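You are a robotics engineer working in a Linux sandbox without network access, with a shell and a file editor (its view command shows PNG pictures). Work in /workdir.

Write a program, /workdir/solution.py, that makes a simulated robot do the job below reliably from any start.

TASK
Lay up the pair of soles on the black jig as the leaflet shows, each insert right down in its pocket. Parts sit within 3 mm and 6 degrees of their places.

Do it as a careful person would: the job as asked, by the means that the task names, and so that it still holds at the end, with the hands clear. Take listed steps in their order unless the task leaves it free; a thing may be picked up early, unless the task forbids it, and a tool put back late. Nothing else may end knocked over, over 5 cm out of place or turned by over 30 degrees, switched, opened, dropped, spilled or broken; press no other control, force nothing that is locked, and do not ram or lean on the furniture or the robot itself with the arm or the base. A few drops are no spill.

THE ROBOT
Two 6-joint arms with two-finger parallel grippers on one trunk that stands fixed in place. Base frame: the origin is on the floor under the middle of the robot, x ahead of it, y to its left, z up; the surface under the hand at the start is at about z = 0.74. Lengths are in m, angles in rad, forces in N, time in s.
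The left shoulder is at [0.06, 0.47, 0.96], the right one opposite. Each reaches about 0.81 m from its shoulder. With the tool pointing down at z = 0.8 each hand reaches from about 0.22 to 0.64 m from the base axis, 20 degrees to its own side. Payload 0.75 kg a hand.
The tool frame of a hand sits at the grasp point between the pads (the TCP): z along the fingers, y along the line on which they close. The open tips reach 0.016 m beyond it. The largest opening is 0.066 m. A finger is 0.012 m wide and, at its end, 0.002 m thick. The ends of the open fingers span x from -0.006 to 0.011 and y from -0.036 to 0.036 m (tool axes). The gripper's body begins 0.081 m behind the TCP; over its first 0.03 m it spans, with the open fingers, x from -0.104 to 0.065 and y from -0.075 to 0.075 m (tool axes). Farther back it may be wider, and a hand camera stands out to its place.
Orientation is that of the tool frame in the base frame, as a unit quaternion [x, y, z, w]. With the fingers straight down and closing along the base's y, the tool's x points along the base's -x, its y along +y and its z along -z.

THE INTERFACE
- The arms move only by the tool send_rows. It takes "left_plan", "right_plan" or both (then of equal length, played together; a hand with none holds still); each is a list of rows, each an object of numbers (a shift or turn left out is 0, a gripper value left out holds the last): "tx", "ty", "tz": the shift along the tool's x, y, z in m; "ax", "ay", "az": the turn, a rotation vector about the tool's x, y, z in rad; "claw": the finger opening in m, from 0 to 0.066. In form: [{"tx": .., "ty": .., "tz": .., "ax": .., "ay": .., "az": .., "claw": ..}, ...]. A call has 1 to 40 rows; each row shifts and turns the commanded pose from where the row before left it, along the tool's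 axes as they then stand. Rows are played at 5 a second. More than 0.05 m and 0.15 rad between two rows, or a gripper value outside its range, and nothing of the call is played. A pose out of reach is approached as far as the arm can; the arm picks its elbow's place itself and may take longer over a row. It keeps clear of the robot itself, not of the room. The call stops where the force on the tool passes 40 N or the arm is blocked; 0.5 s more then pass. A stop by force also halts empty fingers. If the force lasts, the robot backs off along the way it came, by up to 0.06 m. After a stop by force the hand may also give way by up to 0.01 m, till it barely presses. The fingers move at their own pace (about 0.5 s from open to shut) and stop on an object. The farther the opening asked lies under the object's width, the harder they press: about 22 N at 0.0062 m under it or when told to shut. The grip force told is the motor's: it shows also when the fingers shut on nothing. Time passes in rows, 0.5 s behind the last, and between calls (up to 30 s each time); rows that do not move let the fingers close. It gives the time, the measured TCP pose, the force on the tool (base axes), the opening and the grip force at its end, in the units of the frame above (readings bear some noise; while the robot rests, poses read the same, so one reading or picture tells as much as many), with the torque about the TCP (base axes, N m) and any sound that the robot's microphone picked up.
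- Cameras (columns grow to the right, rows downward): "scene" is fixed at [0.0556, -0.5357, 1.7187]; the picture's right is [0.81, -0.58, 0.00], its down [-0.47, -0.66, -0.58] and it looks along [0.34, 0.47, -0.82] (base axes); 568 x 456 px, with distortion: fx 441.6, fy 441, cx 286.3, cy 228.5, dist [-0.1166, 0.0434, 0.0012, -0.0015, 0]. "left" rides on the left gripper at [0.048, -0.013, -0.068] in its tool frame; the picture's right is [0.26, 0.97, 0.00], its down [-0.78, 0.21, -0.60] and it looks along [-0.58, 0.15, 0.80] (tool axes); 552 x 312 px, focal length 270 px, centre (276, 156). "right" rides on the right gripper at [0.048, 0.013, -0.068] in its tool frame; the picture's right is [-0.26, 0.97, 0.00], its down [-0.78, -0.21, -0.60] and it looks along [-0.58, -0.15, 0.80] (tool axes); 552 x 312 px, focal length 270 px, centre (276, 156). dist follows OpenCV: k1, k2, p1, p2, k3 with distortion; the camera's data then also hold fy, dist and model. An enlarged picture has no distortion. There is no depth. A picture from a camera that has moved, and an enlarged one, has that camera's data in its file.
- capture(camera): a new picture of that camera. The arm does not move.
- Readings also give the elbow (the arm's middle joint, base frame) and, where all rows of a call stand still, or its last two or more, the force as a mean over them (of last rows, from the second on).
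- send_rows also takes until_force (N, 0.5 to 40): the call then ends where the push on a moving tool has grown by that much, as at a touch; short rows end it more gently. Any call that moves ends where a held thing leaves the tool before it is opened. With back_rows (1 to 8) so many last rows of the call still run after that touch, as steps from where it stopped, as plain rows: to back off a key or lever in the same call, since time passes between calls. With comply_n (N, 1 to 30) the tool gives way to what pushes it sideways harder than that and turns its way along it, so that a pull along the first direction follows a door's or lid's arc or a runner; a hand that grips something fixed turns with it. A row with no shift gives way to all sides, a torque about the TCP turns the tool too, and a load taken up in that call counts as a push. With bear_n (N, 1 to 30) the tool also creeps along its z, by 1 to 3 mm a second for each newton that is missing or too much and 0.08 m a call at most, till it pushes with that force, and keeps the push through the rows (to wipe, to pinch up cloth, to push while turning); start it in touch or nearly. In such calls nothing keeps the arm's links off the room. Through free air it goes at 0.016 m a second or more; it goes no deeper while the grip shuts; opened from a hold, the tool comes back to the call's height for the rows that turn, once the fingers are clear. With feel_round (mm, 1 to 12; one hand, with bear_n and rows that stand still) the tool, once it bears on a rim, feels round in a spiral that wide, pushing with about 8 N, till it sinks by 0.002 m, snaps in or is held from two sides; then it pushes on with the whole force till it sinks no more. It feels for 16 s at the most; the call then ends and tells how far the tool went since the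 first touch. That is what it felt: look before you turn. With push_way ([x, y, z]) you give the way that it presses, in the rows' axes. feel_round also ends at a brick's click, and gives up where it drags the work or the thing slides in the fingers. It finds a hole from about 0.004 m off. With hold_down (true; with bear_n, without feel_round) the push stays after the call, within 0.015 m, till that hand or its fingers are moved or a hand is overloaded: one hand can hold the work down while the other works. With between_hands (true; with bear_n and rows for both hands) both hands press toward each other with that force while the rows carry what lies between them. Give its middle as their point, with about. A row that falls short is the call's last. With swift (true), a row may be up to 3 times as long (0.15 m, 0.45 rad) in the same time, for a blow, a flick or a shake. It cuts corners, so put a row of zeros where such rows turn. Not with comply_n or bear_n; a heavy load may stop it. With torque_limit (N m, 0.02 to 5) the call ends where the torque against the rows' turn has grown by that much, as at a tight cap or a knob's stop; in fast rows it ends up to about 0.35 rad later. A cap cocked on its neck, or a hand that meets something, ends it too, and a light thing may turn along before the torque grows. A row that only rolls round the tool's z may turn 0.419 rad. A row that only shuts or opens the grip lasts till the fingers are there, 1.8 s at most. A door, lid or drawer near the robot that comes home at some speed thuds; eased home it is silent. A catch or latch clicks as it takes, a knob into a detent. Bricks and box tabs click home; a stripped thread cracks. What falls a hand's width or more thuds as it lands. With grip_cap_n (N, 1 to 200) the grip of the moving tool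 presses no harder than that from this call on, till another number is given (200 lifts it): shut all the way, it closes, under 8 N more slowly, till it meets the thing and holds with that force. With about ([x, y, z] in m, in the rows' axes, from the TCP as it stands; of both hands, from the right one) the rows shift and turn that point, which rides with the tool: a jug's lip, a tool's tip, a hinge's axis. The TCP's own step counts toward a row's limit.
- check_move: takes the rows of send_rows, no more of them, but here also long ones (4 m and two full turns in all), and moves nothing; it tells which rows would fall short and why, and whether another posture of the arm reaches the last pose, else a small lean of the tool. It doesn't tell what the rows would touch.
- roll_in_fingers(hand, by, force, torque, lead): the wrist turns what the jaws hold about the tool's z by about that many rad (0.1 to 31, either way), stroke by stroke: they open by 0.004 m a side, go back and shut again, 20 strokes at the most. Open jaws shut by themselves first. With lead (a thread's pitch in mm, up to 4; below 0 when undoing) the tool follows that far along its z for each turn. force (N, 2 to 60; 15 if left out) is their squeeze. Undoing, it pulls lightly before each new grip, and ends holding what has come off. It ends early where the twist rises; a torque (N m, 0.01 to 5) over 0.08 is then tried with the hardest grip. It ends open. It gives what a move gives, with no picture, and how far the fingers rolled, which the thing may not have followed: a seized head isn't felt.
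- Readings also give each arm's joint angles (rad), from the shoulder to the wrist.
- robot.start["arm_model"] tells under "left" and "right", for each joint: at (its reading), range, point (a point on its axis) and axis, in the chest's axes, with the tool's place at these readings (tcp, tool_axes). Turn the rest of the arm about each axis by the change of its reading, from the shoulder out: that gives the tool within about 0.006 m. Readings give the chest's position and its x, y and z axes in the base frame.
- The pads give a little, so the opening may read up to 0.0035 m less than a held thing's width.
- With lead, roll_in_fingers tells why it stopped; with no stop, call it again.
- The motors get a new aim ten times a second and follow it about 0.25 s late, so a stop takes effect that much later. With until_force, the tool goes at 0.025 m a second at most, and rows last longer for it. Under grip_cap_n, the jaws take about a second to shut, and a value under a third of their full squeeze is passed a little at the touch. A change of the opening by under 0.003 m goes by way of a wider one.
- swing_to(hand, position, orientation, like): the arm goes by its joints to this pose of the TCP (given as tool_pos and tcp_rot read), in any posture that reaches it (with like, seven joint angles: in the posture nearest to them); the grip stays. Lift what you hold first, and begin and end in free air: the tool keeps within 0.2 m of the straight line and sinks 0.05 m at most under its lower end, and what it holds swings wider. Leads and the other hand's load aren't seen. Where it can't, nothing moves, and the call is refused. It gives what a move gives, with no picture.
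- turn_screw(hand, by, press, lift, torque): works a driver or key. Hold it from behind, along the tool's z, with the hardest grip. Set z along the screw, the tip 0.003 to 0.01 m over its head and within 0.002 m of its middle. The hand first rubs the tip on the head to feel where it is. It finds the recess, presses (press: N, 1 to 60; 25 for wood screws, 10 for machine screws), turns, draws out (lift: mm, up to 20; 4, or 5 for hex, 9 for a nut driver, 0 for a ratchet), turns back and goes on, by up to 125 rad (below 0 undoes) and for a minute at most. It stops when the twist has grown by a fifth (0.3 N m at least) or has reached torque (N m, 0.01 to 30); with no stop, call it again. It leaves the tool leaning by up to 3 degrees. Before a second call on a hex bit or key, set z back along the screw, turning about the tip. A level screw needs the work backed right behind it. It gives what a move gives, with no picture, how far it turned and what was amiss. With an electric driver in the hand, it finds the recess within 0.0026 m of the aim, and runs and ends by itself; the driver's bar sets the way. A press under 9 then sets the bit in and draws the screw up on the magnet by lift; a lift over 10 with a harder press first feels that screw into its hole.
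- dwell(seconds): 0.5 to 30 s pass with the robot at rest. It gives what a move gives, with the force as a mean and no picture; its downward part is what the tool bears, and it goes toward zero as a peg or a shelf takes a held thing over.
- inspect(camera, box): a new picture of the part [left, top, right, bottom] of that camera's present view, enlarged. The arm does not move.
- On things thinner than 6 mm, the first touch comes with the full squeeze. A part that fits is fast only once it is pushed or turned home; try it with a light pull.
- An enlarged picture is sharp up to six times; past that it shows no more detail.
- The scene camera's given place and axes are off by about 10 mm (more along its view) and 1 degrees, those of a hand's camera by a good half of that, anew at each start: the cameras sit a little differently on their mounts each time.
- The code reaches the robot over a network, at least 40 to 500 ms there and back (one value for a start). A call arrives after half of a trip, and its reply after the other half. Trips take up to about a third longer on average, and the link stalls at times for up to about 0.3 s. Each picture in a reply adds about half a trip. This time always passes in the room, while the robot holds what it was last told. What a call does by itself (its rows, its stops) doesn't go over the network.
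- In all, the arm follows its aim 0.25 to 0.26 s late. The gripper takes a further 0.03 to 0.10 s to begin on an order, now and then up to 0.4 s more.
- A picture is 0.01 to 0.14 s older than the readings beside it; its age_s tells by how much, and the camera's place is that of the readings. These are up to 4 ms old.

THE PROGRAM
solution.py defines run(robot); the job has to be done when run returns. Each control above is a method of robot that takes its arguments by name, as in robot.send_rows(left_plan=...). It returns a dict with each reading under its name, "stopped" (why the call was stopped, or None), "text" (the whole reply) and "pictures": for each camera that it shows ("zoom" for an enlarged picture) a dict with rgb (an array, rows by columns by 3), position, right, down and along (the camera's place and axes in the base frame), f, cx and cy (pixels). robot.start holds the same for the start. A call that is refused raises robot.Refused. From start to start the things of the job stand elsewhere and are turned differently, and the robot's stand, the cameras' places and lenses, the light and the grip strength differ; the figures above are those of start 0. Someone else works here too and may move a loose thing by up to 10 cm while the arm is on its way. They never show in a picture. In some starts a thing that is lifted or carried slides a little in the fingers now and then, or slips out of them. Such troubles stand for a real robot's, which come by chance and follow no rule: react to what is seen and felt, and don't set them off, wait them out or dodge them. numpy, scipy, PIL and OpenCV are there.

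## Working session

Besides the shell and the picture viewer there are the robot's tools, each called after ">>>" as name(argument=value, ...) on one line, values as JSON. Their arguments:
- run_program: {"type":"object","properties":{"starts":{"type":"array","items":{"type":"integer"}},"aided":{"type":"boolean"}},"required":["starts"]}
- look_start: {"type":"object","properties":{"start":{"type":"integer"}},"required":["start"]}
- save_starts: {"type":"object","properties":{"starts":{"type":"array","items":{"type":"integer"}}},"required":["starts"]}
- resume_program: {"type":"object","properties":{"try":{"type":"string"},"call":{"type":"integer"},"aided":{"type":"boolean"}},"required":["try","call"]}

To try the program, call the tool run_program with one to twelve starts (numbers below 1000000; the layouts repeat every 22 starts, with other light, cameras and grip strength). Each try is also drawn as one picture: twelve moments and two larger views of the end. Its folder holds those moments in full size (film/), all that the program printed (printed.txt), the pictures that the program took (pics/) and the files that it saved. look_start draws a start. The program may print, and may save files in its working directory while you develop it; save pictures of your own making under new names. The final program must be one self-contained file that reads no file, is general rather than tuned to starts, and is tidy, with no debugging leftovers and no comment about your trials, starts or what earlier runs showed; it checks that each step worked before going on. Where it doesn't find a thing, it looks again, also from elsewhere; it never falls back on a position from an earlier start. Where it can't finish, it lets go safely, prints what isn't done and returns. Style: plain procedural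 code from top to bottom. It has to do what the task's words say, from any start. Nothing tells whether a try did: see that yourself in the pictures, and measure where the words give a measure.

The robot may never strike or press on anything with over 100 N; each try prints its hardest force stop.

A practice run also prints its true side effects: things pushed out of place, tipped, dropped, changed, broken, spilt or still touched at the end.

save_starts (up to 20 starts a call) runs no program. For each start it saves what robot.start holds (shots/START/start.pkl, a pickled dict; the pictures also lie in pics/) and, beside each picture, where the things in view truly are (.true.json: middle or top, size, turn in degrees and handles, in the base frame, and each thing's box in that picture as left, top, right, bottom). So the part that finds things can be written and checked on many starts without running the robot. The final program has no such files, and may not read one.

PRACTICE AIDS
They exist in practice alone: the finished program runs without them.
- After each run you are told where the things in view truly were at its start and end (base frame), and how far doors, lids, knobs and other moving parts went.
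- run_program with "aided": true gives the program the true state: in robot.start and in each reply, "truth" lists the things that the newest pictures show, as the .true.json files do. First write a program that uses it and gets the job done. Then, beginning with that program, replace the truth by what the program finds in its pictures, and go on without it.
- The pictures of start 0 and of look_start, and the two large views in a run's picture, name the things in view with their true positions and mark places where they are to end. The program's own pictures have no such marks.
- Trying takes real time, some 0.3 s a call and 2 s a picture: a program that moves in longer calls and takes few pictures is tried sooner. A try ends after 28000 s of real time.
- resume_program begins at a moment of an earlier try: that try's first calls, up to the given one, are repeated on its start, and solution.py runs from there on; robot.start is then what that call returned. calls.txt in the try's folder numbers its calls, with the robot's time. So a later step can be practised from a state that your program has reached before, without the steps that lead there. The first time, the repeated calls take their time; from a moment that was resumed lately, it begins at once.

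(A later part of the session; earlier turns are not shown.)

View /workdir/tmp/s221.png

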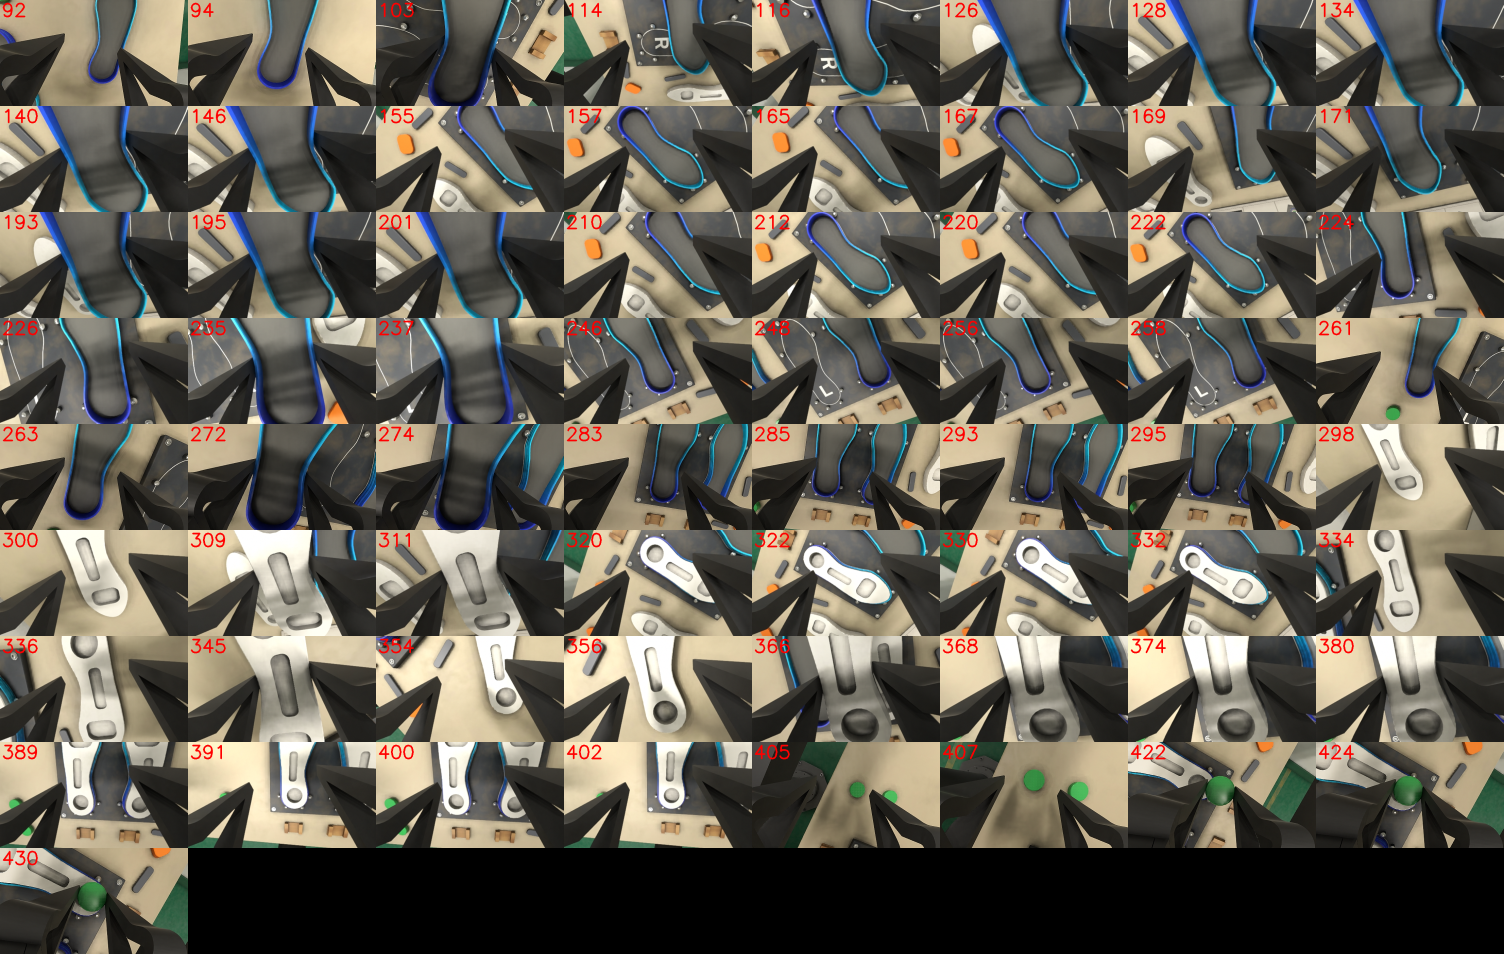

